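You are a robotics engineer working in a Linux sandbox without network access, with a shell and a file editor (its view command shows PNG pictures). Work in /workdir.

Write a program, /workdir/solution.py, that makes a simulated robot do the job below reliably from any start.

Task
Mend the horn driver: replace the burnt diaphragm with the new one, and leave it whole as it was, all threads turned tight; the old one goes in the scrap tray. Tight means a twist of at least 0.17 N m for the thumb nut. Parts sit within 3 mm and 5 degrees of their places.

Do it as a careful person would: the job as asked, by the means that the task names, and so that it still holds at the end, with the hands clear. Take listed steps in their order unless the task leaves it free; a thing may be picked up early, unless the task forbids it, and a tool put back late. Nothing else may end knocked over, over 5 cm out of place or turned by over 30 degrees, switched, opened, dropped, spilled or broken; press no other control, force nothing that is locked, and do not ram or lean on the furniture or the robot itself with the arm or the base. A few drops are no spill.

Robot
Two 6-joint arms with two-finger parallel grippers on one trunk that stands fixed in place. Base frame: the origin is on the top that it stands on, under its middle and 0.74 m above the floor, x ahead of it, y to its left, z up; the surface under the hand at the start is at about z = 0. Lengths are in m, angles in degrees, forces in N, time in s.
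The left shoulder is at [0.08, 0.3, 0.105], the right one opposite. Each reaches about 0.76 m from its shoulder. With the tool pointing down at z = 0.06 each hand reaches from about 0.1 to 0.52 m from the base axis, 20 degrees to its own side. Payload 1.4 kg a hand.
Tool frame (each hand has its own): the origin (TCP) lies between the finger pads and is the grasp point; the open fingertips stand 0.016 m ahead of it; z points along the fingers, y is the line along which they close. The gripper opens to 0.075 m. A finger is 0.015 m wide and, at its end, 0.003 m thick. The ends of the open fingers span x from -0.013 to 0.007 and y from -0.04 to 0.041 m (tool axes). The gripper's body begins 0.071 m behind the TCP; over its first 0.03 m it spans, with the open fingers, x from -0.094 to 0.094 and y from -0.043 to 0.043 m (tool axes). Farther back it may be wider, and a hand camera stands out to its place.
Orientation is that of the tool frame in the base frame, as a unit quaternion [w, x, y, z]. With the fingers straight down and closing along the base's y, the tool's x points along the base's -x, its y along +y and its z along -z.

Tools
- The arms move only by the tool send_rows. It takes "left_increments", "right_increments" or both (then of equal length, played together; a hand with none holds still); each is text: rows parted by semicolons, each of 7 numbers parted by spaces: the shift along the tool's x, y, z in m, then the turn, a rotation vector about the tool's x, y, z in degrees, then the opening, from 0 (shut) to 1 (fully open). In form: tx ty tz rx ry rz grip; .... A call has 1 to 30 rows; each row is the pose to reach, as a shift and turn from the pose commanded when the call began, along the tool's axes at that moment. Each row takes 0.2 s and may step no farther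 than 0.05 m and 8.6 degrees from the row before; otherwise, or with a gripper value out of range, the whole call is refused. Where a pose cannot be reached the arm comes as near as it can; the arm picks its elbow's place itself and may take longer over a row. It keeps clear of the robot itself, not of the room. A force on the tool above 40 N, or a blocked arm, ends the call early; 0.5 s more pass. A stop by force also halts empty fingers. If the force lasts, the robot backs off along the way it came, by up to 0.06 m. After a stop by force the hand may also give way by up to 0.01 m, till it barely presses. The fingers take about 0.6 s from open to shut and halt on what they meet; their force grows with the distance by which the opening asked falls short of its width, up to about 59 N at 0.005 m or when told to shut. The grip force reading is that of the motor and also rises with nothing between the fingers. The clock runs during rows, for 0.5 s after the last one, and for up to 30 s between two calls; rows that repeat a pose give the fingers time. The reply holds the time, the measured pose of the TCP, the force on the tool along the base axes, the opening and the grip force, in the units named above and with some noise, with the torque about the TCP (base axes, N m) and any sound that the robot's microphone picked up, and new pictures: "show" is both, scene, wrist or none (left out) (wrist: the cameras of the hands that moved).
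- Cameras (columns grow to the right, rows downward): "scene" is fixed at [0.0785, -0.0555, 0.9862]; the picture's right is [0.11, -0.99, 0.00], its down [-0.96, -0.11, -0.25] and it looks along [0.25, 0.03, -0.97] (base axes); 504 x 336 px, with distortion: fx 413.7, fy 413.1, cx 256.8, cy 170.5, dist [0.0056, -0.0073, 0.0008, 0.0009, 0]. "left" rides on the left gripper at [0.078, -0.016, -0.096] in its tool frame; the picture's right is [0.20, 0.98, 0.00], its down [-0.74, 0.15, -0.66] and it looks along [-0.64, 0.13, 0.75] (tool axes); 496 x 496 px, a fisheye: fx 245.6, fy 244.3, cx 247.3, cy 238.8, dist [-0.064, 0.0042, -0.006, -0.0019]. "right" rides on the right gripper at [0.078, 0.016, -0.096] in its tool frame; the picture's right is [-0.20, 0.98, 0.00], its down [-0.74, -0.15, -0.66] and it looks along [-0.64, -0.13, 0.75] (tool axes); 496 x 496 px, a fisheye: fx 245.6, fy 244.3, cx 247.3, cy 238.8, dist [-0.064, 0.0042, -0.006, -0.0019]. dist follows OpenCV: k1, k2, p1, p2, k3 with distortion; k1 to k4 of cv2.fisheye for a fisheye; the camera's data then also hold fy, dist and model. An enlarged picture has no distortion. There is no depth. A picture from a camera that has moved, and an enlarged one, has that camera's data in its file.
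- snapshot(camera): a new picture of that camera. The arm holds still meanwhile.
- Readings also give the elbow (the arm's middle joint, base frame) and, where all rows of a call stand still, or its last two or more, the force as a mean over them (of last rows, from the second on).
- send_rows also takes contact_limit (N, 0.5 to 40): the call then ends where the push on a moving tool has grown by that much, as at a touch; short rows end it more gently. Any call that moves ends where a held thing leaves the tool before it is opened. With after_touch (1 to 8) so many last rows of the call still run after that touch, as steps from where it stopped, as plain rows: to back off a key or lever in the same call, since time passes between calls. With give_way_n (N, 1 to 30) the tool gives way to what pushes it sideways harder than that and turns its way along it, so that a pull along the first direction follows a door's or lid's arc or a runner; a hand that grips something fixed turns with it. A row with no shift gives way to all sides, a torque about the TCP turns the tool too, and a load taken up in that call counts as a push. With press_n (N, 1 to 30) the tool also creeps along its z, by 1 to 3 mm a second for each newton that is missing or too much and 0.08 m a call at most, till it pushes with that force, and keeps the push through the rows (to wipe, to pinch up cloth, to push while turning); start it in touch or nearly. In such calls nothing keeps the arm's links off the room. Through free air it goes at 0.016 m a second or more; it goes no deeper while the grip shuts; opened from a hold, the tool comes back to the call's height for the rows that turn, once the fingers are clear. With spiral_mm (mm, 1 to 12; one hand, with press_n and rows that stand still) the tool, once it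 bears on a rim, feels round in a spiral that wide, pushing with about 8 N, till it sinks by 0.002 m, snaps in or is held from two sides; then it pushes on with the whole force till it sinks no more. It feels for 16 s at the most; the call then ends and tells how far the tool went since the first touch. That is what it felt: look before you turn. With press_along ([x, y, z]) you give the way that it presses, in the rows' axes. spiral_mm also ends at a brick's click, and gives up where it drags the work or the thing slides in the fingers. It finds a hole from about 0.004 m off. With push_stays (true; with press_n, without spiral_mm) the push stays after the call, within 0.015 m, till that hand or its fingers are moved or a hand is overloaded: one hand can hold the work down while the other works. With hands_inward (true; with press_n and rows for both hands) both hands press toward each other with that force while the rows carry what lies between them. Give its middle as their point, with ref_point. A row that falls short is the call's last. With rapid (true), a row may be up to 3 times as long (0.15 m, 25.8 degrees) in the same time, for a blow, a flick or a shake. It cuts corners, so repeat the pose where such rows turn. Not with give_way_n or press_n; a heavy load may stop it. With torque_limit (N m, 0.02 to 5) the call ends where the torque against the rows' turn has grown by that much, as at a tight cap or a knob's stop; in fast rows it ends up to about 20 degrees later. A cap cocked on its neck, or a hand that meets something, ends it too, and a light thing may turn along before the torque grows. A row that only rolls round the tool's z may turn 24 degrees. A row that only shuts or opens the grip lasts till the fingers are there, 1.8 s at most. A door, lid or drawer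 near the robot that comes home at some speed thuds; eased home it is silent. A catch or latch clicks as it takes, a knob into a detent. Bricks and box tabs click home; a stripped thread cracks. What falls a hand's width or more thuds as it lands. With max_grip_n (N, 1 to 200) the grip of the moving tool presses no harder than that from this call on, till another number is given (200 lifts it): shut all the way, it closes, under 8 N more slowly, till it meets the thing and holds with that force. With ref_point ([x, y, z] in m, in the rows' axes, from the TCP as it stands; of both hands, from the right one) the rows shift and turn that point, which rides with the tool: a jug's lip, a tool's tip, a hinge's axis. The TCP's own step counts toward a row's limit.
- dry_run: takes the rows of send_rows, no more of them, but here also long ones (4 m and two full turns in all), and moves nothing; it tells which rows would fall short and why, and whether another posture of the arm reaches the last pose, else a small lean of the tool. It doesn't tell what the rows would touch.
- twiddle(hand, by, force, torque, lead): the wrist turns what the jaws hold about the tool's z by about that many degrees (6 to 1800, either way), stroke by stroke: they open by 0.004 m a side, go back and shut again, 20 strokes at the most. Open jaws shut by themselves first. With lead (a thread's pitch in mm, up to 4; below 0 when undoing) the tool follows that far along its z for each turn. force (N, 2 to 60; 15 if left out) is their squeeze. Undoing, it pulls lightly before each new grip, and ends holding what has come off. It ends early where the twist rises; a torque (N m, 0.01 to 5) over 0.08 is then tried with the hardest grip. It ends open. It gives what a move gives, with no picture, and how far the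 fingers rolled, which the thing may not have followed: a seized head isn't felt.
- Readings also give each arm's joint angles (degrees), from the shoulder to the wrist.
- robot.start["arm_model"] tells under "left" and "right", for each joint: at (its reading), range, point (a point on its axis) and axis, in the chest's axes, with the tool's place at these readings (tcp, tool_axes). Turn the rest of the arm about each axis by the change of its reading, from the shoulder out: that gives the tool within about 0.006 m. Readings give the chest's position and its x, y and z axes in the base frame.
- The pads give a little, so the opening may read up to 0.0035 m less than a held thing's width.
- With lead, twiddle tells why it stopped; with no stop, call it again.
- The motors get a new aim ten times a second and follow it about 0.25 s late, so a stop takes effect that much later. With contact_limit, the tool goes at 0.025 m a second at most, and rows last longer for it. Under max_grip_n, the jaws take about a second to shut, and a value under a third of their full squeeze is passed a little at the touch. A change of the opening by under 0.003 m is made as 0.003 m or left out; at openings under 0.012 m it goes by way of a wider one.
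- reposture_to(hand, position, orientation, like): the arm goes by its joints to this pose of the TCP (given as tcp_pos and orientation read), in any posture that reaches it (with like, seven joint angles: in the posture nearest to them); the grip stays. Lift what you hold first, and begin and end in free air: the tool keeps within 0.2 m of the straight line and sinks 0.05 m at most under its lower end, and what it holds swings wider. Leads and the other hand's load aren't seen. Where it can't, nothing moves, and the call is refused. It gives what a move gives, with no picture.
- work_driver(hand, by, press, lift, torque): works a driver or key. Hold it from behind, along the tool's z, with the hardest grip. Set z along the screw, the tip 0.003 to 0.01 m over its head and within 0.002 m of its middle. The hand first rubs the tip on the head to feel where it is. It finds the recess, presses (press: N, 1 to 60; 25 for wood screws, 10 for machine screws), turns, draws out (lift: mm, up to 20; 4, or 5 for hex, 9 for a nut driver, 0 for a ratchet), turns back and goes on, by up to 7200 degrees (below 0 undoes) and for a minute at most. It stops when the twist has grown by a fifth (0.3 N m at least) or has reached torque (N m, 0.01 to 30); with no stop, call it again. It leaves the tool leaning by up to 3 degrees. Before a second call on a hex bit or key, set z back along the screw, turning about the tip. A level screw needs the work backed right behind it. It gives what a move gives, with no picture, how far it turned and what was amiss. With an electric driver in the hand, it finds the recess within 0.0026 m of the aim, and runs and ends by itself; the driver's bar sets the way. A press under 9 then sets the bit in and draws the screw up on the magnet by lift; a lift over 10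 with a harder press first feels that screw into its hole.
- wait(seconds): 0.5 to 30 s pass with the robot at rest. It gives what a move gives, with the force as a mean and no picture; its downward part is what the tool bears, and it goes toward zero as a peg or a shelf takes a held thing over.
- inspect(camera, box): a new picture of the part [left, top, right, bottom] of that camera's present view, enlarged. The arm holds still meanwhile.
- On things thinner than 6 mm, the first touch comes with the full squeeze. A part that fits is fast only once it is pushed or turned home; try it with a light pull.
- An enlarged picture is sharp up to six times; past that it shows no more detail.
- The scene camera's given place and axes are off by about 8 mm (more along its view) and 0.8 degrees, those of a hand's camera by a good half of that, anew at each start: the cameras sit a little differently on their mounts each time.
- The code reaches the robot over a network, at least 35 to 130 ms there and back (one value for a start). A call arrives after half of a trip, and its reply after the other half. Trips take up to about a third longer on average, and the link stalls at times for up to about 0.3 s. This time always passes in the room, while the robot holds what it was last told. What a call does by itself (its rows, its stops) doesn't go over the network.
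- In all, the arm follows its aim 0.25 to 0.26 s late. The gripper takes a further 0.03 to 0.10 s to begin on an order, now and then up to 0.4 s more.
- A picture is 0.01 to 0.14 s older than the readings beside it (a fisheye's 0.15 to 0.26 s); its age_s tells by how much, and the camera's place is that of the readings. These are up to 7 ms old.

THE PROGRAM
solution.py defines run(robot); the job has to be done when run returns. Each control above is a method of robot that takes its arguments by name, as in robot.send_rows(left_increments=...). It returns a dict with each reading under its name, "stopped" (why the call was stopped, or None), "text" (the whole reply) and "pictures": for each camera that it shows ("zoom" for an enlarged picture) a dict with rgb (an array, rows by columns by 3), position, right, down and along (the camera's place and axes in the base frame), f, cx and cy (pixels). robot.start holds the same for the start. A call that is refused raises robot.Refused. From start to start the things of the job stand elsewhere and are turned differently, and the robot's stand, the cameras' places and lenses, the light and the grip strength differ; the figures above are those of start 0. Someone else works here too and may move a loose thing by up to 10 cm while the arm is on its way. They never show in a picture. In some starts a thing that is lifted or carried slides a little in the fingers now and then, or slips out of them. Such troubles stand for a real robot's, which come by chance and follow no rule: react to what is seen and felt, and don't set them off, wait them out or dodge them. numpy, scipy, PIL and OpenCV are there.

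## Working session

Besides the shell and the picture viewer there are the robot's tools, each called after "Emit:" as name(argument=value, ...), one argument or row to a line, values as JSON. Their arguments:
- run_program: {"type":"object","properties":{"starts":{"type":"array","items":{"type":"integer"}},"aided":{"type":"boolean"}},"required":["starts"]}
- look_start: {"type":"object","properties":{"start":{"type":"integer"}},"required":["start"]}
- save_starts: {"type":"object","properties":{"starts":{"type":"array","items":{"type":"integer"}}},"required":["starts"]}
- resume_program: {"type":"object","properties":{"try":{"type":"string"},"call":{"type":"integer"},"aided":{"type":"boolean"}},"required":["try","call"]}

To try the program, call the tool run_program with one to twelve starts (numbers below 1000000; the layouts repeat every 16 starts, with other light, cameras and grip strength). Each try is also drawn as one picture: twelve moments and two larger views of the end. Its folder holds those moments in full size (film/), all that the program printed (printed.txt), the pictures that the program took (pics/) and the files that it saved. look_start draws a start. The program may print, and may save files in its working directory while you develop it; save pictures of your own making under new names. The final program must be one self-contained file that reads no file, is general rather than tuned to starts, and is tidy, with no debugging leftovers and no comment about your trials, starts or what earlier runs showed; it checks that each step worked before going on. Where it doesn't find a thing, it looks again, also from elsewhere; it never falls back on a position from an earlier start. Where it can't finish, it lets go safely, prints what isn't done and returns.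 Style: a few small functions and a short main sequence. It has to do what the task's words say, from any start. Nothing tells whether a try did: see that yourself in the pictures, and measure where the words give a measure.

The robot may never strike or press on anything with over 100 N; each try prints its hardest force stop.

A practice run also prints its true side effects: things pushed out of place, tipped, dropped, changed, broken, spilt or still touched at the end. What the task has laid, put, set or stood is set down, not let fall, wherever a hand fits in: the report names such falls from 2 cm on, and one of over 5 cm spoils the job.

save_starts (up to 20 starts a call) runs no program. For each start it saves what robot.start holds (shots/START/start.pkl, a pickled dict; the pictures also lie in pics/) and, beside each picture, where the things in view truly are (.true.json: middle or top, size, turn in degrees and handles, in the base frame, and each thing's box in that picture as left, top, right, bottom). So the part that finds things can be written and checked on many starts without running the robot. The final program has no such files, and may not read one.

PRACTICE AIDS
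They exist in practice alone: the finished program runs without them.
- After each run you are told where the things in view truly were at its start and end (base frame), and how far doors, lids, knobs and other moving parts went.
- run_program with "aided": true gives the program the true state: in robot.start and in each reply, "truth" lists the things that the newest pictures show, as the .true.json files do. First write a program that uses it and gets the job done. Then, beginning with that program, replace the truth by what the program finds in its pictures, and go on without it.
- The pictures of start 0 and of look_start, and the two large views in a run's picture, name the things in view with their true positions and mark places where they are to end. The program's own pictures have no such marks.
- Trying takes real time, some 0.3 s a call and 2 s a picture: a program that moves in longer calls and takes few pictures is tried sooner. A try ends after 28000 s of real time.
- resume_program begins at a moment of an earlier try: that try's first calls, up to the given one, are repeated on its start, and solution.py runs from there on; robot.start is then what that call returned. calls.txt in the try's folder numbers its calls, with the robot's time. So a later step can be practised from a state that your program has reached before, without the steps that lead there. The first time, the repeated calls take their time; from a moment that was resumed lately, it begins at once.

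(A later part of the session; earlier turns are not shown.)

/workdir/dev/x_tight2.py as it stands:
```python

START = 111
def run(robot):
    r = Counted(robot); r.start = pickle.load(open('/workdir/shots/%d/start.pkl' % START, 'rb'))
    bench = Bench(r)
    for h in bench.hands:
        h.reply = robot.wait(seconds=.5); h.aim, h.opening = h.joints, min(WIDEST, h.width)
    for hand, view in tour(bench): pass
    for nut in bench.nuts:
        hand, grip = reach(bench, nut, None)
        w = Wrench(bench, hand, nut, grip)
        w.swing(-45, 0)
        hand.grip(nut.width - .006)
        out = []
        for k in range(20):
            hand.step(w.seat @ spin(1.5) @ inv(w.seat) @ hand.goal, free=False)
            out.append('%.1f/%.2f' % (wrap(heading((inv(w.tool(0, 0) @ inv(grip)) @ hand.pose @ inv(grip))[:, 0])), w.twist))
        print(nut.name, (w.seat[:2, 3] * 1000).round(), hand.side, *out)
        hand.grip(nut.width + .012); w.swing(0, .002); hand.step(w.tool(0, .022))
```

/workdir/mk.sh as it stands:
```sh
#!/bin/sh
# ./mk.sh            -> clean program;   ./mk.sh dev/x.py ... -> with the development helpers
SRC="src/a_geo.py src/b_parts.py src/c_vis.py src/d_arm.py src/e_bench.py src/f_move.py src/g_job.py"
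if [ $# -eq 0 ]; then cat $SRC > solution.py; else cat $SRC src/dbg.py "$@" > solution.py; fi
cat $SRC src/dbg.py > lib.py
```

Emit:
resume_program(
  try="054_start111",
  call=733,
)

```text
start 111: the program ran to its end; ended at 1392 s after 143 calls; force stops 0; side effects: none; picture: runs/056_start111/film.png
truly, at the start (base frame, m): horn driver magnet middle [0.332, 0.006, 0.05], turned -81.0 degrees; new diaphragm middle [0.131, 0.111, 0.023], turned -90.0 degrees; back cover middle [0.341, 0.008, 0.078], turned -81.0 degrees; thumb nut middle [0.389, 0.015, 0.086], turned -81.0 degrees; thumb nut middle [0.295, 0.051, 0.086], turned -81.0 degrees; thumb nut middle [0.311, -0.048, 0.086], turned -81.0 degrees; scrap top [0.334, -0.246, 0.016], turned -90.0 degrees; orange band t-shirt middle [0.394, 0.395, 0.04], its own corners (two of the hem, then the upper outer ends) [[0.396, 0.325, 0.001], [0.362, 0.404, 0.002], [0.491, 0.406, 0.001], [0.324, 0.337, 0.001]], the middle of its top edge [0.451, 0.468, 0.009], 16% lying open; scrap tray middle [0.334, -0.246, 0.025], turned -90.0 degrees; yellow patch lead middle [0.391, -0.395, 0.003]; yellow patch plug middle [0.257, -0.381, 0.007], turned -101.0 degrees; green patch lead middle [0.391, -0.46, 0.003]; yellow patch plug middle [0.257, -0.409, 0.007], turned -167.0 degrees; green patch plug middle [0.257, -0.446, 0.007], turned -127.0 degrees; green patch plug middle [0.257, -0.474, 0.007], turned -100.0 degrees; horn driver leaflet middle [0.589, -0.026, 0.133], turned -80.0 degrees
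truly, at the end (base frame, m): horn driver magnet middle [0.332, 0.006, 0.05], turned -81.0 degrees; back cover middle [0.342, 0.007, 0.078], turned -81.0 degrees; thumb nut middle [0.389, 0.015, 0.086], turned -100.0 degrees; thumb nut middle [0.296, 0.051, 0.086], turned -177.0 degrees; thumb nut middle [0.312, -0.048, 0.086], turned -176.0 degrees; burnt diaphragm middle [0.334, -0.248, 0.027], turned -118.0 degrees; scrap top [0.334, -0.247, 0.016], turned -90.0 degrees; driver board middle [0.273, -0.012, 0.006], turned -90.0 degrees; orange band t-shirt middle [0.394, 0.395, 0.04], its own corners (two of the hem, then the upper outer ends) [[0.396, 0.325, 0.001], [0.362, 0.404, 0.002], [0.491, 0.406, 0.001], [0.324, 0.337, 0.001]], the middle of its top edge [0.451, 0.468, 0.009], 16% lying open; scrap tray middle [0.334, -0.247, 0.025], turned -90.0 degrees; horn driver leaflet middle [0.589, -0.026, 0.133], turned -80.0 degrees; red patch lead middle [0.05, 0.445, 0.003]; yellow patch plug middle [0.257, -0.381, 0.007], turned -101.0 degrees; yellow patch lead middle [0.391, -0.395, 0.003]; yellow patch plug middle [0.257, -0.409, 0.007], turned -167.0 degrees; green patch plug middle [0.257, -0.446, 0.007], turned -127.0 degrees
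thumb nut 1 [393.  21.] left -45.0/-0.17 -44.5/-0.29 -43.3/-0.33 -41.5/-0.33 -40.2/-0.34 -38.4/-0.29 -36.8/-0.29 -35.1/-0.29 -33.4/-0.24 -32.2/-0.19 -30.6/-0.17 -28.4/-0.16 -27.2/-0.18 -25.3/-0.11 -23.9/-0.08 -22.0/-0.09 -20.4/-0.04 -18.8/-0.05 -17.4/0.00 -15.5/-0.03
thumb nut 2 [299.  54.] left -44.8/-0.12 -44.4/-0.27 -43.1/-0.32 -41.7/-0.32 -40.0/-0.28 -38.3/-0.28 -36.5/-0.28 -34.7/-0.20 -33.2/-0.20 -31.4/-0.13 -29.8/-0.14 -27.9/-0.09 -26.4/-0.05 -24.4/-0.01 -22.6/0.04 -21.0/0.03 -20.1/-0.05 -19.1/-0.13 -18.2/-0.23 -17.0/-0.25
thumb nut 3 [318. -45.] right -45.2/-0.26 -44.8/-0.34 -43.7/-0.38 -41.8/-0.35 -40.1/-0.33 -38.5/-0.28 -36.6/-0.23 -34.9/-0.23 -33.3/-0.14 -31.3/-0.15 -29.7/-0.11 -27.5/-0.07 -26.2/-0.04 -24.2/0.04 -22.7/0.09 -20.9/0.06 -20.1/-0.04 -19.5/-0.13 -17.9/-0.10 -17.2/-0.26
```

```bash
cd /workdir; sed -i 's/^START = 111/START = 106/' dev/x_tight2.py; ./mk.sh dev/x_tight2.py; grep -n -B3 -A25 "^ *[0-9]* .*" runs/054_start106/calls.txt | head -0; cat runs/054_start106/printed.txt; cat runs/054_start104/printed.txt
```

```text
the right hand was stopped: stopped in row 3 (right hand): the held thing left the tool; the commanded pose is now the measured one; trying again
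the thumb nut 3 is not where it was; trying again
The driver is mended.
the right hand was stopped: stopped in row 4 (right hand): the held thing left the tool; the commanded pose is now the measured one; trying again
The driver is mended.
```

Emit:
resume_program(
  try="054_start106",
  call=937,
)

```text
start 106: the program ran to its end; ended at 1482 s after 140 calls; force stops 0; side effects: none; picture: runs/057_start106/film.png
truly, at the start (base frame, m): horn driver magnet middle [0.269, 0.002, 0.05], turned -99.0 degrees; new diaphragm middle [0.117, 0.02, 0.021], turned -69.0 degrees; back cover middle [0.278, 0.001, 0.078], turned -99.0 degrees; thumb nut middle [0.326, -0.007, 0.086], turned -99.0 degrees; thumb nut middle [0.247, 0.056, 0.086], turned -99.0 degrees; thumb nut middle [0.233, -0.043, 0.086], turned -99.0 degrees; scrap top [0.33, -0.255, 0.016], turned -90.0 degrees; orange band t-shirt middle [0.394, 0.395, 0.04], its own corners (two of the hem, then the upper outer ends) [[0.396, 0.325, 0.001], [0.362, 0.404, 0.002], [0.491, 0.406, 0.001], [0.324, 0.337, 0.001]], the middle of its top edge [0.451, 0.468, 0.009], 16% lying open; scrap tray middle [0.33, -0.255, 0.025], turned -90.0 degrees; yellow patch lead middle [0.391, -0.395, 0.003]; yellow patch plug middle [0.257, -0.381, 0.007], turned -101.0 degrees; green patch lead middle [0.391, -0.46, 0.003]; yellow patch plug middle [0.257, -0.409, 0.007], turned -167.0 degrees; green patch plug middle [0.257, -0.446, 0.007], turned -127.0 degrees; green patch plug middle [0.257, -0.474, 0.007], turned -100.0 degrees; horn driver leaflet middle [0.582, -0.029, 0.133], turned -93.0 degrees
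truly, at the end (base frame, m): horn driver magnet middle [0.269, 0.003, 0.05], turned -99.0 degrees; back cover middle [0.278, 0.001, 0.078], turned -99.0 degrees; thumb nut middle [0.326, -0.006, 0.086], turned 0.0 degrees; thumb nut middle [0.248, 0.057, 0.086], turned -88.0 degrees; thumb nut middle [0.233, -0.042, 0.086], turned -28.0 degrees; burnt diaphragm middle [0.335, -0.26, 0.027], turned -145.0 degrees; scrap top [0.33, -0.255, 0.016], turned -91.0 degrees; driver board middle [0.272, -0.019, 0.006], turned -91.0 degrees; orange band t-shirt middle [0.394, 0.395, 0.04], its own corners (two of the hem, then the upper outer ends) [[0.396, 0.325, 0.001], [0.362, 0.404, 0.002], [0.491, 0.406, 0.001], [0.324, 0.337, 0.001]], the middle of its top edge [0.451, 0.468, 0.009], 16% lying open; scrap tray middle [0.33, -0.255, 0.025], turned -91.0 degrees; red patch lead middle [0.05, 0.445, 0.003]; horn driver leaflet middle [0.582, -0.029, 0.133], turned -93.0 degrees; yellow patch plug middle [0.257, -0.381, 0.007], turned -101.0 degrees; yellow patch plug middle [0.257, -0.409, 0.007], turned -167.0 degrees; yellow patch lead middle [0.391, -0.395, 0.003]; red patch plug middle [-0.083, 0.431, 0.007], turned -100.0 degrees
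thumb nut 1 [335.  -4.] right -44.8/-0.15 -43.9/-0.35 -42.4/-0.26 -40.7/-0.24 -39.2/-0.26 -37.6/-0.22 -35.8/-0.14 -34.3/-0.15 -32.6/-0.16 -30.6/-0.10 -29.3/-0.08 -27.7/-0.04 -25.7/-0.08 -24.1/-0.05 -23.0/-0.06 -21.4/-0.06 -19.9/-0.08 -18.2/-0.03 -16.6/0.00 -15.4/-0.04
thumb nut 2 [258.  61.] left -44.7/-0.19 -44.1/-0.23 -42.6/-0.26 -40.9/-0.26 -39.0/-0.20 -37.8/-0.18 -35.5/-0.17 -34.1/-0.15 -32.2/-0.09 -30.3/-0.03 -28.5/-0.01 -27.2/0.00 -25.3/0.03 -23.9/0.04 -23.3/-0.07 -22.4/-0.17 -21.3/-0.20 -20.4/-0.36 -18.9/-0.34 -17.3/-0.35
thumb nut 3 [240. -38.] right -45.4/-0.16 -44.4/-0.19 -43.4/-0.31 -41.9/-0.29 -40.2/-0.31 -38.9/-0.32 -36.8/-0.24 -35.5/-0.24 -33.7/-0.23 -32.2/-0.23 -30.3/-0.17 -28.6/-0.14 -27.1/-0.20 -25.1/-0.09 -23.5/-0.06 -21.9/-0.05 -20.3/-0.03 -18.7/-0.06 -17.6/-0.02 -15.7/-0.06
```

```bash
cd /workdir; ./mk.sh; cmp solution.py dev/clean_054.py && cmp solution.py runs/054_start111/solution.py && echo same
```

```text
same
```

Emit:
run_program(
  starts=[112,113,114,115,216,217,218,219,220,221,222,223],
)

```text
start 112: the program ran to its end; ended at 1223 s after 750 calls; force stops 0; side effects: none; picture: runs/058_start112/film.png
truly, at the start (base frame, m): horn driver magnet middle [0.3, 0.004, 0.05], turned -85.0 degrees; new diaphragm middle [0.147, 0.128, 0.023], turned 25.0 degrees; back cover middle [0.309, 0.005, 0.078], turned -85.0 degrees; thumb nut middle [0.358, 0.009, 0.086], turned -85.0 degrees; thumb nut middle [0.267, 0.052, 0.086], turned -85.0 degrees; thumb nut middle [0.276, -0.048, 0.086], turned -85.0 degrees; scrap top [0.33, -0.245, 0.016], turned -90.0 degrees; orange band t-shirt middle [0.394, 0.395, 0.039], its own corners (two of the hem, then the upper outer ends) [[0.396, 0.325, 0.001], [0.362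, 0.404, 0.002], [0.491, 0.406, 0.001], [0.324, 0.337, 0.001]], the middle of its top edge [0.451, 0.468, 0.009], 17% lying open; scrap tray middle [0.33, -0.245, 0.025], turned -90.0 degrees; yellow patch lead middle [0.391, -0.395, 0.003]; yellow patch plug middle [0.257, -0.381, 0.007], turned -101.0 degrees; green patch lead middle [0.391, -0.46, 0.003]; yellow patch plug middle [0.257, -0.409, 0.007], turned -167.0 degrees; green patch plug middle [0.257, -0.446, 0.007], turned -127.0 degrees; green patch plug middle [0.257, -0.474, 0.007], turned -100.0 degrees; horn driver leaflet middle [0.599, -0.14, 0.133], turned -101.0 degrees
truly, at the end (base frame, m): horn driver magnet middle [0.3, 0.004, 0.05], turned -85.0 degrees; new diaphragm middle [0.3, 0.003, 0.069], turned 38.0 degrees; back cover middle [0.309, 0.005, 0.078], turned -85.0 degrees; thumb nut middle [0.358, 0.009, 0.086], turned -40.0 degrees; thumb nut middle [0.267, 0.051, 0.086], turned -133.0 degrees; thumb nut middle [0.276, -0.049, 0.086], turned -34.0 degrees; burnt diaphragm middle [0.331, -0.247, 0.027], turned -127.0 degrees; scrap top [0.33, -0.245, 0.016], turned -90.0 degrees; scrap tray middle [0.33, -0.245, 0.025], turned -90.0 degrees; orange band t-shirt middle [0.394, 0.395, 0.039], its own corners (two of the hem, then the upper outer ends) [[0.396, 0.325, 0.001], [0.362, 0.404, 0.002], [0.491, 0.406, 0.001], [0.324, 0.337, 0.001]], the middle of its top edge [0.452, 0.468, 0.009], 17% lying open; yellow patch plug middle [0.257, -0.381, 0.007], turned -101.0 degrees; yellow patch plug middle [0.257, -0.409, 0.007], turned -167.0 degrees; yellow patch lead middle [0.391, -0.395, 0.003]; green patch plug middle [0.257, -0.446, 0.007], turned -127.0 degrees; green patch plug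 middle [0.257, -0.474, 0.007], turned -100.0 degrees; green patch lead middle [0.391, -0.46, 0.003]
The driver is mended.

start 113: the program ran to its end; ended at 1188 s after 794 calls; force stops 0; side effects: none; picture: runs/058_start113/film.png
truly, at the start (base frame, m): horn driver magnet middle [0.297, -0.009, 0.05], turned -125.0 degrees; new diaphragm middle [0.122, 0.143, 0.023], turned -55.0 degrees; back cover middle [0.304, -0.014, 0.078], turned -125.0 degrees; thumb nut middle [0.344, -0.042, 0.086], turned -125.0 degrees; thumb nut middle [0.302, 0.049, 0.086], turned -125.0 degrees; thumb nut middle [0.244, -0.033, 0.086], turned -125.0 degrees; scrap top [0.33, -0.245, 0.016], turned -90.0 degrees; orange band t-shirt middle [0.394, 0.395, 0.04], its own corners (two of the hem, then the upper outer ends) [[0.396, 0.325, 0.001], [0.362, 0.404, 0.002], [0.491, 0.406, 0.001], [0.324, 0.337, 0.001]], the middle of its top edge [0.451, 0.468, 0.009], 16% lying open; scrap tray middle [0.33, -0.245, 0.025], turned -90.0 degrees; yellow patch lead middle [0.391, -0.395, 0.003]; yellow patch plug middle [0.257, -0.381, 0.007], turned -101.0 degrees; green patch lead middle [0.391, -0.46, 0.003]; yellow patch plug middle [0.257, -0.409, 0.007], turned -167.0 degrees; green patch plug middle [0.257, -0.446, 0.007], turned -127.0 degrees; green patch plug middle [0.257, -0.474, 0.007], turned -100.0 degrees; horn driver leaflet middle [0.612, -0.06, 0.133], turned -74.0 degrees
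truly, at the end (base frame, m): horn driver magnet middle [0.297, -0.01, 0.05], turned -125.0 degrees; new diaphragm middle [0.297, -0.009, 0.069], turned -40.0 degrees; back cover middle [0.305, -0.016, 0.078], turned -125.0 degrees; thumb nut middle [0.344, -0.043, 0.086], turned -146.0 degrees; thumb nut middle [0.302, 0.048, 0.086], turned 142.0 degrees; thumb nut middle [0.244, -0.034, 0.086], turned -33.0 degrees; burnt diaphragm middle [0.33, -0.246, 0.027], turned -164.0 degrees; scrap top [0.33, -0.245, 0.016], turned -90.0 degrees; scrap tray middle [0.33, -0.245, 0.025], turned -90.0 degrees; yellow patch plug middle [0.257, -0.381, 0.007], turned -101.0 degrees; yellow patch plug middle [0.257, -0.409, 0.007], turned -167.0 degrees; orange band t-shirt middle [0.394, 0.395, 0.04], its own corners (two of the hem, then the upper outer ends) [[0.396, 0.325, 0.001], [0.362, 0.404, 0.002], [0.491, 0.406, 0.001], [0.324, 0.337, 0.001]], the middle of its top edge [0.451, 0.468, 0.009], 16% lying open; green patch plug middle [0.257, -0.446, 0.007], turned -127.0 degrees; yellow patch lead middle [0.391, -0.395, 0.003]; green patch plug middle [0.257, -0.474, 0.007], turned -100.0 degrees; green patch lead middle [0.391, -0.46, 0.003]
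The driver is mended.

start 114: the program ran to its end; ended at 1232 s after 769 calls; force stops 0; side effects: none; picture: runs/058_start114/film.png
truly, at the start (base frame, m): horn driver magnet middle [0.255, -0.061, 0.05], turned -107.0 degrees; new diaphragm middle [0.155, 0.125, 0.023], turned -41.0 degrees; back cover middle [0.263, -0.064, 0.078], turned -107.0 degrees; thumb nut middle [0.31, -0.079, 0.086], turned -107.0 degrees; thumb nut middle [0.242, -0.005, 0.086], turned -107.0 degrees; thumb nut middle [0.212, -0.101, 0.086], turned -107.0 degrees; scrap top [0.335, -0.254, 0.016], turned -91.0 degrees; orange band t-shirt middle [0.394, 0.395, 0.04], its own corners (two of the hem, then the upper outer ends) [[0.396, 0.325, 0.001], [0.362, 0.404, 0.002], [0.491, 0.406, 0.001], [0.324, 0.337, 0.001]], the middle of its top edge [0.451, 0.467, 0.009], 16% lying open; scrap tray middle [0.335, -0.254, 0.025], turned -91.0 degrees; yellow patch lead middle [0.391, -0.395, 0.003]; yellow patch plug middle [0.257, -0.381, 0.007], turned -101.0 degrees; green patch lead middle [0.391, -0.46, 0.003]; yellow patch plug middle [0.257, -0.409, 0.007], turned -167.0 degrees; green patch plug middle [0.257, -0.446, 0.007], turned -127.0 degrees; green patch plug middle [0.257, -0.474, 0.007], turned -100.0 degrees; driver board middle [0.277, -0.019, 0.006], turned -91.0 degrees
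truly, at the end (base frame, m): horn driver magnet middle [0.255, -0.062, 0.05], turned -108.0 degrees; new diaphragm middle [0.255, -0.062, 0.069], turned -43.0 degrees; back cover middle [0.264, -0.065, 0.078], turned -108.0 degrees; thumb nut middle [0.31, -0.079, 0.086], turned -44.0 degrees; thumb nut middle [0.242, -0.005, 0.086], turned -54.0 degrees; thumb nut middle [0.212, -0.101, 0.086], turned -10.0 degrees; burnt diaphragm middle [0.334, -0.259, 0.027], turned -146.0 degrees; scrap top [0.335, -0.257, 0.016], turned -89.0 degrees; scrap tray middle [0.335, -0.257, 0.025], turned -89.0 degrees; yellow patch plug middle [0.257, -0.381, 0.007], turned -101.0 degrees; yellow patch plug middle [0.257, -0.409, 0.007], turned -167.0 degrees; orange band t-shirt middle [0.394, 0.395, 0.04], its own corners (two of the hem, then the upper outer ends) [[0.396, 0.325, 0.001], [0.362, 0.404, 0.002], [0.491, 0.406, 0.001], [0.324, 0.337, 0.001]], the middle of its top edge [0.451, 0.467, 0.009], 16% lying open; green patch plug middle [0.257, -0.446, 0.007], turned -127.0 degrees; yellow patch lead middle [0.391, -0.395, 0.003]; green patch plug middle [0.257, -0.474, 0.007], turned -100.0 degrees; green patch lead middle [0.391, -0.46, 0.003]
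The driver is mended.

start 115: the program ran to its end; ended at 1351 s after 1107 calls; force stops 0; side effects: none; picture: runs/058_start115/film.png
truly, at the start (base frame, m): horn driver magnet middle [0.325, -0.057, 0.05], turned -110.0 degrees; new diaphragm middle [0.107, 0.147, 0.019], turned -135.0 degrees; back cover middle [0.334, -0.061, 0.078], turned -110.0 degrees; thumb nut middle [0.379, -0.078, 0.086], turned -110.0 degrees; thumb nut middle [0.315, 0.0, 0.086], turned -110.0 degrees; thumb nut middle [0.28, -0.094, 0.086], turned -110.0 degrees; scrap top [0.33, -0.245, 0.016], turned -90.0 degrees; orange band t-shirt middle [0.394, 0.395, 0.04], its own corners (two of the hem, then the upper outer ends) [[0.396, 0.325, 0.001], [0.362, 0.404, 0.002], [0.491, 0.406, 0.001], [0.324, 0.337, 0.001]], the middle of its top edge [0.451, 0.468, 0.009], 16% lying open; scrap tray middle [0.33, -0.245, 0.025], turned -90.0 degrees; yellow patch lead middle [0.391, -0.395, 0.003]; yellow patch plug middle [0.257, -0.381, 0.007], turned -101.0 degrees; green patch lead middle [0.391, -0.46, 0.003]; yellow patch plug middle [0.257, -0.409, 0.007], turned -167.0 degrees; green patch plug middle [0.257, -0.446, 0.007], turned -127.0 degrees; green patch plug middle [0.257, -0.474, 0.007], turned -100.0 degrees; horn driver leaflet middle [0.608, -0.048, 0.133], turned -107.0 degrees
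truly, at the end (base frame, m): horn driver magnet middle [0.324, -0.058, 0.05], turned -111.0 degrees; back cover middle [0.332, -0.062, 0.078], turned -111.0 degrees; thumb nut middle [0.378, -0.079, 0.086], turned -52.0 degrees; thumb nut middle [0.315, -0.001, 0.086], turned -99.0 degrees; thumb nut middle [0.279, -0.095, 0.086], turned -42.0 degrees; burnt diaphragm middle [0.33, -0.245, 0.027], turned -144.0 degrees; scrap top [0.33, -0.245, 0.016], turned -90.0 degrees; scrap tray middle [0.33, -0.245, 0.025], turned -90.0 degrees; yellow patch plug middle [0.257, -0.381, 0.007], turned -101.0 degrees; yellow patch plug middle [0.257, -0.409, 0.007], turned -167.0 degrees; orange band t-shirt middle [0.394, 0.395, 0.04], its own corners (two of the hem, then the upper outer ends) [[0.396, 0.325, 0.001], [0.362, 0.404, 0.002], [0.491, 0.406, 0.001], [0.324, 0.337, 0.001]], the middle of its top edge [0.451, 0.468, 0.009], 16% lying open; green patch plug middle [0.257, -0.446, 0.007], turned -127.0 degrees; yellow patch lead middle [0.391, -0.395, 0.003]; green patch plug middle [0.257, -0.474, 0.007], turned -100.0 degrees; green patch lead middle [0.391, -0.46, 0.003]; red patch lead middle [0.05, 0.445, 0.003]
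the left hand was stopped: stopped in row 5 (left hand): the held thing left the tool; the commanded pose is now the measured one; trying again
the thumb nut 2 is not where it was; trying again
The driver is mended.

start 216: the program ran to its end; ended at 1188 s after 826 calls; force stops 0; side effects: none; picture: runs/058_start216/film.png
truly, at the start (base frame, m): horn driver magnet middle [0.328, -0.04, 0.05], turned -124.0 degrees; new diaphragm middle [0.169, 0.026, 0.023], turned -166.0 degrees; back cover middle [0.336, -0.045, 0.078], turned -124.0 degrees; thumb nut middle [0.377, -0.073, 0.086], turned -124.0 degrees; thumb nut middle [0.332, 0.018, 0.086], turned -124.0 degrees; thumb nut middle [0.276, -0.066, 0.086], turned -124.0 degrees; scrap top [0.334, -0.279, 0.016], turned -90.0 degrees; scrap tray middle [0.334, -0.279, 0.025], turned -90.0 degrees; orange band t-shirt middle [0.394, 0.395, 0.04], its own corners (two of the hem, then the upper outer ends) [[0.396, 0.325, 0.001], [0.362, 0.404, 0.002], [0.491, 0.406, 0.001], [0.324, 0.337, 0.001]], the middle of its top edge [0.451, 0.468, 0.009], 16% lying open; yellow patch lead middle [0.391, -0.395, 0.003]; yellow patch plug middle [0.257, -0.381, 0.007], turned -101.0 degrees; green patch lead middle [0.391, -0.46, 0.003]; yellow patch plug middle [0.257, -0.409, 0.007], turned -167.0 degrees; green patch plug middle [0.257, -0.446, 0.007], turned -127.0 degrees; green patch plug middle [0.257, -0.474, 0.007], turned -100.0 degrees; driver board middle [0.273, -0.044, 0.006], turned -90.0 degrees
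truly, at the end (base frame, m): horn driver magnet middle [0.328, -0.041, 0.05], turned -124.0 degrees; new diaphragm middle [0.329, -0.041, 0.069], turned 167.0 degrees; back cover middle [0.336, -0.045, 0.078], turned -124.0 degrees; thumb nut middle [0.376, -0.073, 0.086], turned -52.0 degrees; thumb nut middle [0.332, 0.017, 0.086], turned 138.0 degrees; thumb nut middle [0.276, -0.066, 0.086], turned 134.0 degrees; burnt diaphragm middle [0.333, -0.28, 0.027], turned -163.0 degrees; scrap top [0.334, -0.275, 0.016], turned -90.0 degrees; scrap tray middle [0.334, -0.275, 0.025], turned -90.0 degrees; yellow patch plug middle [0.257, -0.381, 0.007], turned -101.0 degrees; yellow patch plug middle [0.257, -0.409, 0.007], turned -167.0 degrees; orange band t-shirt middle [0.394, 0.395, 0.04], its own corners (two of the hem, then the upper outer ends) [[0.396, 0.325, 0.001], [0.362, 0.404, 0.002], [0.491, 0.406, 0.001], [0.324, 0.337, 0.001]], the middle of its top edge [0.451, 0.468, 0.009], 16% lying open; green patch plug middle [0.257, -0.446, 0.007], turned -127.0 degrees; yellow patch lead middle [0.391, -0.395, 0.003]; green patch plug middle [0.257, -0.474, 0.007], turned -100.0 degrees; green patch lead middle [0.391, -0.46, 0.003]
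The driver is mended.

start 217: the program ran to its end; ended at 1233 s after 858 calls; force stops 0; side effects: none; picture: runs/058_start217/film.png
truly, at the start (base frame, m): horn driver magnet middle [0.33, 0.036, 0.05], turned -106.0 degrees; new diaphragm middle [0.124, -0.071, 0.021], turned -104.0 degrees; back cover middle [0.339, 0.034, 0.078], turned -106.0 degrees; thumb nut middle [0.386, 0.02, 0.086], turned -106.0 degrees; thumb nut middle [0.316, 0.092, 0.086], turned -106.0 degrees; thumb nut middle [0.289, -0.004, 0.086], turned -106.0 degrees; scrap top [0.34, -0.249, 0.016], turned -89.0 degrees; orange band t-shirt middle [0.394, 0.395, 0.04], its own corners (two of the hem, then the upper outer ends) [[0.396, 0.325, 0.001], [0.362, 0.404, 0.002], [0.491, 0.406, 0.001], [0.324, 0.337, 0.001]], the middle of its top edge [0.451, 0.468, 0.009], 16% lying open; scrap tray middle [0.34, -0.249, 0.025], turned -89.0 degrees; yellow patch lead middle [0.391, -0.395, 0.003]; yellow patch plug middle [0.257, -0.381, 0.007], turned -101.0 degrees; green patch lead middle [0.391, -0.46, 0.003]; yellow patch plug middle [0.257, -0.409, 0.007], turned -167.0 degrees; green patch plug middle [0.257, -0.446, 0.007], turned -127.0 degrees; green patch plug middle [0.257, -0.474, 0.007], turned -100.0 degrees; horn driver leaflet middle [0.584, -0.114, 0.133], turned -100.0 degrees
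truly, at the end (base frame, m): horn driver magnet middle [0.33, 0.035, 0.05], turned -106.0 degrees; new diaphragm middle [0.331, 0.035, 0.069], turned -18.0 degrees; back cover middle [0.339, 0.032, 0.078], turned -106.0 degrees; thumb nut middle [0.386, 0.019, 0.086], turned -35.0 degrees; thumb nut middle [0.316, 0.092, 0.086], turned -13.0 degrees; thumb nut middle [0.289, -0.005, 0.086], turned -32.0 degrees; burnt diaphragm middle [0.341, -0.252, 0.027], turned -147.0 degrees; scrap top [0.34, -0.249, 0.016], turned -89.0 degrees; scrap tray middle [0.34, -0.249, 0.025], turned -89.0 degrees; yellow patch plug middle [0.257, -0.381, 0.007], turned -101.0 degrees; yellow patch plug middle [0.257, -0.409, 0.007], turned -167.0 degrees; orange band t-shirt middle [0.394, 0.395, 0.04], its own corners (two of the hem, then the upper outer ends) [[0.396, 0.325, 0.001], [0.362, 0.404, 0.002], [0.491, 0.406, 0.001], [0.324, 0.337, 0.001]], the middle of its top edge [0.451, 0.468, 0.009], 16% lying open; green patch plug middle [0.257, -0.446, 0.007], turned -127.0 degrees; yellow patch lead middle [0.391, -0.395, 0.003]; green patch plug middle [0.257, -0.474, 0.007], turned -100.0 degrees; green patch lead middle [0.391, -0.46, 0.003]
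the back cover is not where it was; trying again
The driver is mended.

start 218: the program ran to its end; ended at 1216 s after 796 calls; force stops 0; side effects: none; picture: runs/058_start218/film.png
truly, at the start (base frame, m): horn driver magnet middle [0.269, 0.002, 0.05], turned -99.0 degrees; new diaphragm middle [0.117, 0.02, 0.021], turned -69.0 degrees; back cover middle [0.278, 0.001, 0.078], turned -99.0 degrees; thumb nut middle [0.326, -0.007, 0.086], turned -99.0 degrees; thumb nut middle [0.247, 0.056, 0.086], turned -99.0 degrees; thumb nut middle [0.233, -0.043, 0.086], turned -99.0 degrees; scrap top [0.33, -0.255, 0.016], turned -90.0 degrees; orange band t-shirt middle [0.394, 0.395, 0.04], its own corners (two of the hem, then the upper outer ends) [[0.396, 0.325, 0.001], [0.362, 0.404, 0.002], [0.491, 0.406, 0.001], [0.324, 0.337, 0.001]], the middle of its top edge [0.451, 0.468, 0.009], 16% lying open; scrap tray middle [0.33, -0.255, 0.025], turned -90.0 degrees; yellow patch lead middle [0.391, -0.395, 0.003]; yellow patch plug middle [0.257, -0.381, 0.007], turned -101.0 degrees; green patch lead middle [0.391, -0.46, 0.003]; yellow patch plug middle [0.257, -0.409, 0.007], turned -167.0 degrees; green patch plug middle [0.257, -0.446, 0.007], turned -127.0 degrees; green patch plug middle [0.257, -0.474, 0.007], turned -100.0 degrees; horn driver leaflet middle [0.582, -0.029, 0.133], turned -93.0 degrees
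truly, at the end (base frame, m): horn driver magnet middle [0.269, 0.002, 0.05], turned -99.0 degrees; new diaphragm middle [0.269, 0.001, 0.069], turned 4.0 degrees; back cover middle [0.278, 0.0, 0.078], turned -98.0 degrees; thumb nut middle [0.326, -0.007, 0.086], turned -32.0 degrees; thumb nut middle [0.248, 0.056, 0.086], turned -93.0 degrees; thumb nut middle [0.233, -0.044, 0.086], turned 14.0 degrees; burnt diaphragm middle [0.334, -0.258, 0.027], turned -145.0 degrees; scrap top [0.33, -0.255, 0.016], turned -91.0 degrees; scrap tray middle [0.33, -0.255, 0.025], turned -91.0 degrees; yellow patch plug middle [0.257, -0.381, 0.007], turned -101.0 degrees; yellow patch plug middle [0.257, -0.409, 0.007], turned -167.0 degrees; orange band t-shirt middle [0.394, 0.395, 0.04], its own corners (two of the hem, then the upper outer ends) [[0.396, 0.325, 0.001], [0.362, 0.404, 0.002], [0.491, 0.406, 0.001], [0.324, 0.337, 0.001]], the middle of its top edge [0.451, 0.468, 0.009], 16% lying open; green patch plug middle [0.257, -0.446, 0.007], turned -127.0 degrees; yellow patch lead middle [0.391, -0.395, 0.003]; green patch plug middle [0.257, -0.474, 0.007], turned -100.0 degrees; green patch lead middle [0.391, -0.46, 0.003]
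The driver is mended.

start 219: the program ran to its end; ended at 1227 s after 782 calls; force stops 0; side effects: none; picture: runs/058_start219/film.png
truly, at the start (base frame, m): horn driver magnet middle [0.339, -0.067, 0.05], turned -97.0 degrees; new diaphragm middle [0.236, 0.085, 0.023], turned 119.0 degrees; back cover middle [0.349, -0.069, 0.078], turned -97.0 degrees; thumb nut middle [0.397, -0.075, 0.086], turned -97.0 degrees; thumb nut middle [0.317, -0.014, 0.086], turned -97.0 degrees; thumb nut middle [0.304, -0.114, 0.086], turned -97.0 degrees; scrap top [0.38, -0.245, 0.016], turned -90.0 degrees; scrap tray middle [0.38, -0.245, 0.025], turned -90.0 degrees; orange band t-shirt middle [0.444, 0.395, 0.04], its own corners (two of the hem, then the upper outer ends) [[0.446, 0.325, 0.001], [0.412, 0.404, 0.002], [0.541, 0.406, 0.001], [0.374, 0.337, 0.001]], the middle of its top edge [0.501, 0.468, 0.009], 16% lying open; yellow patch lead middle [0.441, -0.395, 0.003]; yellow patch plug middle [0.307, -0.381, 0.007], turned -101.0 degrees; yellow patch plug middle [0.307, -0.409, 0.007], turned -167.0 degrees; green patch plug middle [0.307, -0.446, 0.007], turned -127.0 degrees; green patch lead middle [0.441, -0.46, 0.003]; green patch plug middle [0.307, -0.474, 0.007], turned -100.0 degrees; driver board middle [0.32, -0.01, 0.006], turned -90.0 degrees
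truly, at the end (base frame, m): horn driver magnet middle [0.34, -0.067, 0.05], turned -98.0 degrees; new diaphragm middle [0.34, -0.068, 0.069], turned 92.0 degrees; back cover middle [0.35, -0.069, 0.078], turned -98.0 degrees; thumb nut middle [0.397, -0.075, 0.086], turned -155.0 degrees; thumb nut middle [0.318, -0.014, 0.086], turned -47.0 degrees; thumb nut middle [0.305, -0.113, 0.086], turned -172.0 degrees; burnt diaphragm middle [0.385, -0.25, 0.027], turned -127.0 degrees; scrap top [0.38, -0.245, 0.016], turned -90.0 degrees; yellow patch plug middle [0.307, -0.381, 0.007], turned -101.0 degrees; scrap tray middle [0.38, -0.245, 0.025], turned -90.0 degrees; yellow patch plug middle [0.307, -0.409, 0.007], turned -167.0 degrees; green patch plug middle [0.307, -0.446, 0.007], turned -127.0 degrees; orange band t-shirt middle [0.444, 0.395, 0.04], its own corners (two of the hem, then the upper outer ends) [[0.446, 0.325, 0.001], [0.412, 0.404, 0.002], [0.541, 0.406, 0.001], [0.374, 0.337, 0.001]], the middle of its top edge [0.501, 0.468, 0.009], 16% lying open; green patch plug middle [0.307, -0.474, 0.007], turned -100.0 degrees; yellow patch lead middle [0.441, -0.395, 0.003]; green patch lead middle [0.441, -0.46, 0.003]
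The driver is mended.

start 220: the program ran to its end; ended at 1148 s after 711 calls; force stops 0; side effects: none; picture: runs/058_start220/film.png
truly, at the start (base frame, m): horn driver magnet middle [0.353, -0.028, 0.05], turned -129.0 degrees; new diaphragm middle [0.16, -0.046, 0.02], turned -123.0 degrees; back cover middle [0.36, -0.033, 0.078], turned -129.0 degrees; thumb nut middle [0.398, -0.064, 0.086], turned -129.0 degrees; thumb nut middle [0.362, 0.03, 0.086], turned -129.0 degrees; thumb nut middle [0.299, -0.048, 0.086], turned -129.0 degrees; scrap top [0.38, -0.245, 0.016], turned -90.0 degrees; scrap tray middle [0.38, -0.245, 0.025], turned -90.0 degrees; orange band t-shirt middle [0.444, 0.395, 0.04], its own corners (two of the hem, then the upper outer ends) [[0.446, 0.325, 0.001], [0.412, 0.404, 0.002], [0.541, 0.406, 0.001], [0.374, 0.337, 0.001]], the middle of its top edge [0.501, 0.468, 0.009], 16% lying open; yellow patch lead middle [0.441, -0.395, 0.003]; yellow patch plug middle [0.307, -0.381, 0.007], turned -101.0 degrees; yellow patch plug middle [0.307, -0.409, 0.007], turned -167.0 degrees; green patch plug middle [0.307, -0.446, 0.007], turned -127.0 degrees; green patch lead middle [0.441, -0.46, 0.003]; green patch plug middle [0.307, -0.474, 0.007], turned -100.0 degrees; horn driver leaflet middle [0.62, -0.087, 0.133], turned -93.0 degrees
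truly, at the end (base frame, m): horn driver magnet middle [0.352, -0.028, 0.05], turned -129.0 degrees; new diaphragm middle [0.351, -0.028, 0.069], turned -123.0 degrees; back cover middle [0.359, -0.033, 0.078], turned -129.0 degrees; thumb nut middle [0.397, -0.064, 0.086], turned 154.0 degrees; thumb nut middle [0.361, 0.029, 0.086], turned -56.0 degrees; thumb nut middle [0.298, -0.049, 0.086], turned 144.0 degrees; burnt diaphragm middle [0.384, -0.248, 0.027], turned -162.0 degrees; scrap top [0.38, -0.245, 0.016], turned -90.0 degrees; yellow patch plug middle [0.307, -0.381, 0.007], turned -101.0 degrees; scrap tray middle [0.38, -0.245, 0.025], turned -90.0 degrees; yellow patch plug middle [0.307, -0.409, 0.007], turned -167.0 degrees; green patch plug middle [0.307, -0.446, 0.007], turned -127.0 degrees; green patch plug middle [0.307, -0.474, 0.007], turned -100.0 degrees; orange band t-shirt middle [0.444, 0.395, 0.04], its own corners (two of the hem, then the upper outer ends) [[0.446, 0.325, 0.001], [0.412, 0.404, 0.002], [0.541, 0.406, 0.001], [0.374, 0.337, 0.001]], the middle of its top edge [0.501, 0.468, 0.009], 16% lying open; yellow patch lead middle [0.441, -0.395, 0.003]; green patch lead middle [0.441, -0.46, 0.003]
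The driver is mended.

start 221: the program ran to its end; ended at 1358 s after 915 calls; force stops 0; side effects: none; picture: runs/058_start221/film.png
truly, at the start (base frame, m): horn driver magnet middle [0.33, -0.04, 0.05], turned -117.0 degrees; new diaphragm middle [0.183, 0.109, 0.023], turned 34.0 degrees; back cover middle [0.338, -0.044, 0.078], turned -117.0 degrees; thumb nut middle [0.382, -0.066, 0.086], turned -117.0 degrees; thumb nut middle [0.326, 0.018, 0.086], turned -117.0 degrees; thumb nut middle [0.281, -0.072, 0.086], turned -117.0 degrees; scrap top [0.388, -0.263, 0.016], turned -89.0 degrees; scrap tray middle [0.388, -0.263, 0.025], turned -89.0 degrees; orange band t-shirt middle [0.444, 0.395, 0.04], its own corners (two of the hem, then the upper outer ends) [[0.446, 0.325, 0.001], [0.412, 0.404, 0.002], [0.541, 0.406, 0.001], [0.374, 0.337, 0.001]], the middle of its top edge [0.501, 0.467, 0.009], 16% lying open; yellow patch lead middle [0.441, -0.395, 0.003]; yellow patch plug middle [0.307, -0.381, 0.007], turned -101.0 degrees; yellow patch plug middle [0.307, -0.409, 0.007], turned -167.0 degrees; green patch plug middle [0.307, -0.446, 0.007], turned -127.0 degrees; green patch lead middle [0.441, -0.46, 0.003]; green patch plug middle [0.307, -0.474, 0.007], turned -100.0 degrees; driver board middle [0.323, -0.029, 0.006], turned -89.0 degrees
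truly, at the end (base frame, m): horn driver magnet middle [0.33, -0.04, 0.05], turned -117.0 degrees; new diaphragm middle [0.33, -0.041, 0.069], turned 4.0 degrees; back cover middle [0.339, -0.045, 0.078], turned -117.0 degrees; thumb nut middle [0.382, -0.066, 0.086], turned -49.0 degrees; thumb nut middle [0.327, 0.018, 0.086], turned -42.0 degrees; thumb nut middle [0.282, -0.072, 0.086], turned 146.0 degrees; burnt diaphragm middle [0.393, -0.269, 0.027], turned -155.0 degrees; scrap top [0.388, -0.263, 0.016], turned -89.0 degrees; yellow patch plug middle [0.307, -0.381, 0.007], turned -101.0 degrees; scrap tray middle [0.388, -0.263, 0.025], turned -89.0 degrees; yellow patch plug middle [0.307, -0.409, 0.007], turned -167.0 degrees; green patch plug middle [0.307, -0.446, 0.007], turned -127.0 degrees; green patch plug middle [0.307, -0.474, 0.007], turned -100.0 degrees; orange band t-shirt middle [0.444, 0.395, 0.04], its own corners (two of the hem, then the upper outer ends) [[0.446, 0.325, 0.001], [0.412, 0.404, 0.002], [0.541, 0.406, 0.001], [0.374, 0.337, 0.001]], the middle of its top edge [0.501, 0.467, 0.009], 16% lying open; yellow patch lead middle [0.441, -0.395, 0.003]; green patch lead middle [0.441, -0.46, 0.003]
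the back cover is not where it was; trying again
The driver is mended.

start 222: the program ran to its end; ended at 1248 s after 759 calls; force stops 0; side effects: none; picture: runs/058_start222/film.png
truly, at the start (base frame, m): horn driver magnet middle [0.313, -0.043, 0.05], turned -92.0 degrees; new diaphragm middle [0.174, -0.067, 0.023], turned 76.0 degrees; back cover middle [0.323, -0.044, 0.078], turned -92.0 degrees; thumb nut middle [0.371, -0.045, 0.086], turned -92.0 degrees; thumb nut middle [0.286, 0.008, 0.086], turned -92.0 degrees; thumb nut middle [0.283, -0.092, 0.086], turned -92.0 degrees; scrap top [0.333, -0.272, 0.016], turned -90.0 degrees; scrap tray middle [0.333, -0.272, 0.025], turned -90.0 degrees; orange band t-shirt middle [0.394, 0.395, 0.04], its own corners (two of the hem, then the upper outer ends) [[0.396, 0.325, 0.001], [0.362, 0.404, 0.002], [0.491, 0.406, 0.001], [0.324, 0.337, 0.001]], the middle of its top edge [0.451, 0.468, 0.009], 16% lying open; yellow patch lead middle [0.391, -0.395, 0.003]; yellow patch plug middle [0.257, -0.381, 0.007], turned -101.0 degrees; green patch lead middle [0.391, -0.46, 0.003]; yellow patch plug middle [0.257, -0.409, 0.007], turned -167.0 degrees; green patch plug middle [0.257, -0.446, 0.007], turned -127.0 degrees; green patch plug middle [0.257, -0.474, 0.007], turned -100.0 degrees; horn driver leaflet middle [0.558, 0.054, 0.133], turned -87.0 degrees
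truly, at the end (base frame, m): horn driver magnet middle [0.314, -0.044, 0.05], turned -92.0 degrees; new diaphragm middle [0.314, -0.044, 0.069], turned 58.0 degrees; back cover middle [0.323, -0.045, 0.078], turned -92.0 degrees; thumb nut middle [0.372, -0.046, 0.086], turned -42.0 degrees; thumb nut middle [0.287, 0.008, 0.086], turned 177.0 degrees; thumb nut middle [0.283, -0.093, 0.086], turned -41.0 degrees; burnt diaphragm middle [0.338, -0.275, 0.027], turned -131.0 degrees; scrap top [0.333, -0.272, 0.016], turned -90.0 degrees; scrap tray middle [0.333, -0.272, 0.025], turned -90.0 degrees; yellow patch plug middle [0.257, -0.381, 0.007], turned -101.0 degrees; yellow patch plug middle [0.257, -0.409, 0.007], turned -167.0 degrees; orange band t-shirt middle [0.394, 0.395, 0.04], its own corners (two of the hem, then the upper outer ends) [[0.396, 0.325, 0.001], [0.362, 0.404, 0.002], [0.491, 0.406, 0.001], [0.324, 0.337, 0.001]], the middle of its top edge [0.451, 0.468, 0.009], 16% lying open; yellow patch lead middle [0.391, -0.395, 0.003]; green patch plug middle [0.257, -0.446, 0.007], turned -127.0 degrees; green patch plug middle [0.257, -0.474, 0.007], turned -100.0 degrees; green patch lead middle [0.391, -0.46, 0.003]
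The driver is mended.

start 223: the program ran to its end; ended at 1214 s after 773 calls; force stops 0; side effects: none; picture: runs/058_start223/film.png
truly, at the start (base frame, m): horn driver magnet middle [0.332, 0.006, 0.05], turned -81.0 degrees; new diaphragm middle [0.131, 0.111, 0.023], turned -90.0 degrees; back cover middle [0.341, 0.008, 0.078], turned -81.0 degrees; thumb nut middle [0.389, 0.015, 0.086], turned -81.0 degrees; thumb nut middle [0.295, 0.051, 0.086], turned -81.0 degrees; thumb nut middle [0.311, -0.048, 0.086], turned -81.0 degrees; scrap top [0.334, -0.246, 0.016], turned -90.0 degrees; orange band t-shirt middle [0.394, 0.395, 0.04], its own corners (two of the hem, then the upper outer ends) [[0.396, 0.325, 0.001], [0.362, 0.404, 0.002], [0.491, 0.406, 0.001], [0.324, 0.337, 0.001]], the middle of its top edge [0.451, 0.468, 0.009], 16% lying open; scrap tray middle [0.334, -0.246, 0.025], turned -90.0 degrees; yellow patch lead middle [0.391, -0.395, 0.003]; yellow patch plug middle [0.257, -0.381, 0.007], turned -101.0 degrees; green patch lead middle [0.391, -0.46, 0.003]; yellow patch plug middle [0.257, -0.409, 0.007], turned -167.0 degrees; green patch plug middle [0.257, -0.446, 0.007], turned -127.0 degrees; green patch plug middle [0.257, -0.474, 0.007], turned -100.0 degrees; horn driver leaflet middle [0.589, -0.026, 0.133], turned -80.0 degrees
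truly, at the end (base frame, m): horn driver magnet middle [0.332, 0.006, 0.05], turned -81.0 degrees; new diaphragm middle [0.332, 0.005, 0.069], turned -69.0 degrees; back cover middle [0.341, 0.006, 0.078], turned -81.0 degrees; thumb nut middle [0.389, 0.015, 0.086], turned -143.0 degrees; thumb nut middle [0.296, 0.051, 0.086], turned -154.0 degrees; thumb nut middle [0.311, -0.048, 0.086], turned 179.0 degrees; burnt diaphragm middle [0.333, -0.247, 0.027], turned -119.0 degrees; scrap top [0.334, -0.247, 0.016], turned -90.0 degrees; scrap tray middle [0.334, -0.247, 0.025], turned -90.0 degrees; yellow patch plug middle [0.257, -0.381, 0.007], turned -101.0 degrees; yellow patch plug middle [0.257, -0.409, 0.007], turned -167.0 degrees; orange band t-shirt middle [0.394, 0.395, 0.04], its own corners (two of the hem, then the upper outer ends) [[0.396, 0.325, 0.001], [0.362, 0.404, 0.002], [0.491, 0.406, 0.001], [0.324, 0.337, 0.001]], the middle of its top edge [0.451, 0.468, 0.009], 16% lying open; green patch plug middle [0.257, -0.446, 0.007], turned -127.0 degrees; yellow patch lead middle [0.391, -0.395, 0.003]; green patch plug middle [0.257, -0.474, 0.007], turned -100.0 degrees; green patch lead middle [0.391, -0.46, 0.003]
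The driver is mended.
```

```bash
cd /workdir; for r in 054_start104 054_start106 058_start115; do echo $r; ls runs/$r/pics/*.png | wc -l; ls runs/$r/pics/*.png | xargs -n1 basename | sed 's/.png//' | tr '\n' ' ' | cut -c1-1800; echo; done; cat mont.py
```

```text
054_start104
105
000_left 000_right 000_scene 006_zoom 007_left 008_zoom 009_left 010_zoom 014_left 018_left 021_left 026_zoom 027_right 028_zoom 030_right 033_right 037_right 040_right 048_zoom 049_zoom 1011_zoom 1012_zoom 1018_right 1019_zoom 1022_right 120_zoom 124_right 128_zoom 139_zoom 148_zoom 149_zoom 197_zoom 200_left 203_zoom 214_zoom 222_zoom 223_zoom 264_zoom 268_right 271_zoom 281_zoom 289_zoom 290_zoom 300_zoom 305_right 309_zoom 319_zoom 325_zoom 326_zoom 334_zoom 338_right 341_right 344_right 348_zoom 359_zoom 364_right 405_zoom 415_zoom 419_zoom 420_zoom 424_zoom 425_zoom 434_zoom 435_zoom 509_zoom 518_zoom 522_zoom 523_zoom 528_zoom 529_zoom 546_zoom 547_zoom 629_zoom 638_zoom 643_zoom 644_zoom 651_zoom 652_zoom 658_zoom 659_zoom 709_zoom 710_zoom 717_zoom 726_zoom 730_zoom 731_zoom 735_zoom 736_zoom 786_zoom 787_zoom 830_zoom 844_right 845_zoom 870_zoom 879_zoom 884_left 887_zoom 897_zoom 903_zoom 909_zoom 916_zoom 920_zoom 921_zoom 927_zoom 928_zoom 

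054_start106
114
000_left 000_right 000_scene 006_zoom 007_left 008_zoom 009_left 010_zoom 014_left 017_left 021_left 026_zoom 027_right 028_zoom 030_right 033_zoom 034_right 038_zoom 039_right 043_zoom 044_right 052_zoom 053_zoom 116_zoom 119_right 123_zoom 134_zoom 153_zoom 154_zoom 206_zoom 212_left 215_zoom 226_zoom 237_zoom 238_zoom 290_zoom 297_right 300_zoom 311_zoom 312_right 313_zoom 321_zoom 322_zoom 330_zoom 334_left 337_zoom 347_zoom 355_zoom 356_zoom 362_zoom 366_right 370_zoom 381_zoom 386_zoom 387_right 475_zoom 483_zoom 487_zoom 488_zoom 491_zoom 492_zoom 501_zoom 502_zoom 509_zoom 517_zoom 521_zoom 522_zoom 530_zoom 531_zoom 546_zoom 547_zoom 553_zoom 560_zoom 564_zoom 565_zoom 570_zoom 571_zoom 617_zoom 618_zoom 668_zoom 677_zoom 681_zoom 682_zoom 686_zoom 687_zoom 741_zoom 742_zoom 758_zoom 759_zoom 770_zoom 776_left 779_zoom 789_zoom 790_zoom 800_left 801_zoom 840_zoom 847_zoom 852_left 855_zoom 864_zoom 918_zoom 925_zoom 929_zoom 930_zoom 933_zoom 934_zoom 981_zoom 982_zoom 988_zoom 989_right 990_zoom 993_zoom 994_right 

058_start115
119
000_left 000_right 000_scene 006_zoom 007_left 008_zoom 009_left 010_zoom 014_zoom 015_left 016_zoom 017_zoom 018_zoom 022_left 026_left 031_zoom 032_right 033_zoom 034_right 038_zoom 039_right 043_zoom 044_right 047_zoom 048_right 056_zoom 057_zoom 1027_zoom 1028_zoom 1089_zoom 1097_zoom 1101_zoom 1102_zoom 1107_zoom 1108_zoom 1152_zoom 1153_zoom 1158_zoom 1159_right 1160_zoom 1163_zoom 1164_right 117_zoom 122_right 125_zoom 136_zoom 145_zoom 146_zoom 209_zoom 213_left 216_zoom 226_zoom 235_zoom 236_zoom 282_zoom 286_right 289_zoom 299_zoom 307_zoom 308_zoom 316_zoom 321_right 324_zoom 335_zoom 341_zoom 342_zoom 349_zoom 354_right 358_zoom 368_zoom 373_zoom 374_right 486_zoom 494_zoom 499_zoom 500_zoom 505_zoom 506_zoom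 518_zoom 519_zoom 621_zoom 630_zoom 634_zoom 635_zoom 639_zoom 640_zoom 657_zoom 658_zoom 741_zoom 748_zoom 753_zoom 754_zoom 757_zoom 758_zoom 810_zoom 811_zoom 818_zoom 826_zoom 837_left 838_zoom 843_zoom 856_zoom 861_left 864_zoom 875_zoom 876_zoom 885_left 886_zoom 928_zoom 936_zoom 941_left 944_zoom 954_zoom 960_zoom 968_zoom 972_zoom 973_zoom 977_zoom 978_zoom 

import sys
from PIL import Image
def mont(files, out, cols=3, scale=1.0):
    ims=[Image.open(f).convert('RGB') for f in files]
    if scale!=1: ims=[i.resize((int(i.width*scale),int(i.height*scale)),Image.LANCZOS) for i in ims]
    w=max(i.width for i in ims);h=max(i.height for i in ims)
    rows=(len(ims)+cols-1)//cols
    M=Image.new('RGB',(w*cols,h*rows))
    for k,i in enumerate(ims): M.paste(i,((k%cols)*w,(k//cols)*h))
    M.save(out)
if __name__=='__main__':
    mont(sys.argv[4:],sys.argv[1],int(sys.argv[2]),float(sys.argv[3]))
```

```bash
cd /workdir; a=runs/054_start104/pics; b=runs/054_start106/pics; c=runs/058_start115/pics; python3 mont.py v/a.png 5 0.55 $a/434_zoom.png $a/522_zoom.png $a/546_zoom.png $a/844_right.png $a/845_zoom.png $b/501_zoom.png $b/530_zoom.png $b/546_zoom.png $b/770_zoom.png $b/801_zoom.png $c/518_zoom.png $c/639_zoom.png $c/657_zoom.png $c/838_zoom.png $c/886_zoom.png
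```

```text
(no output)
```

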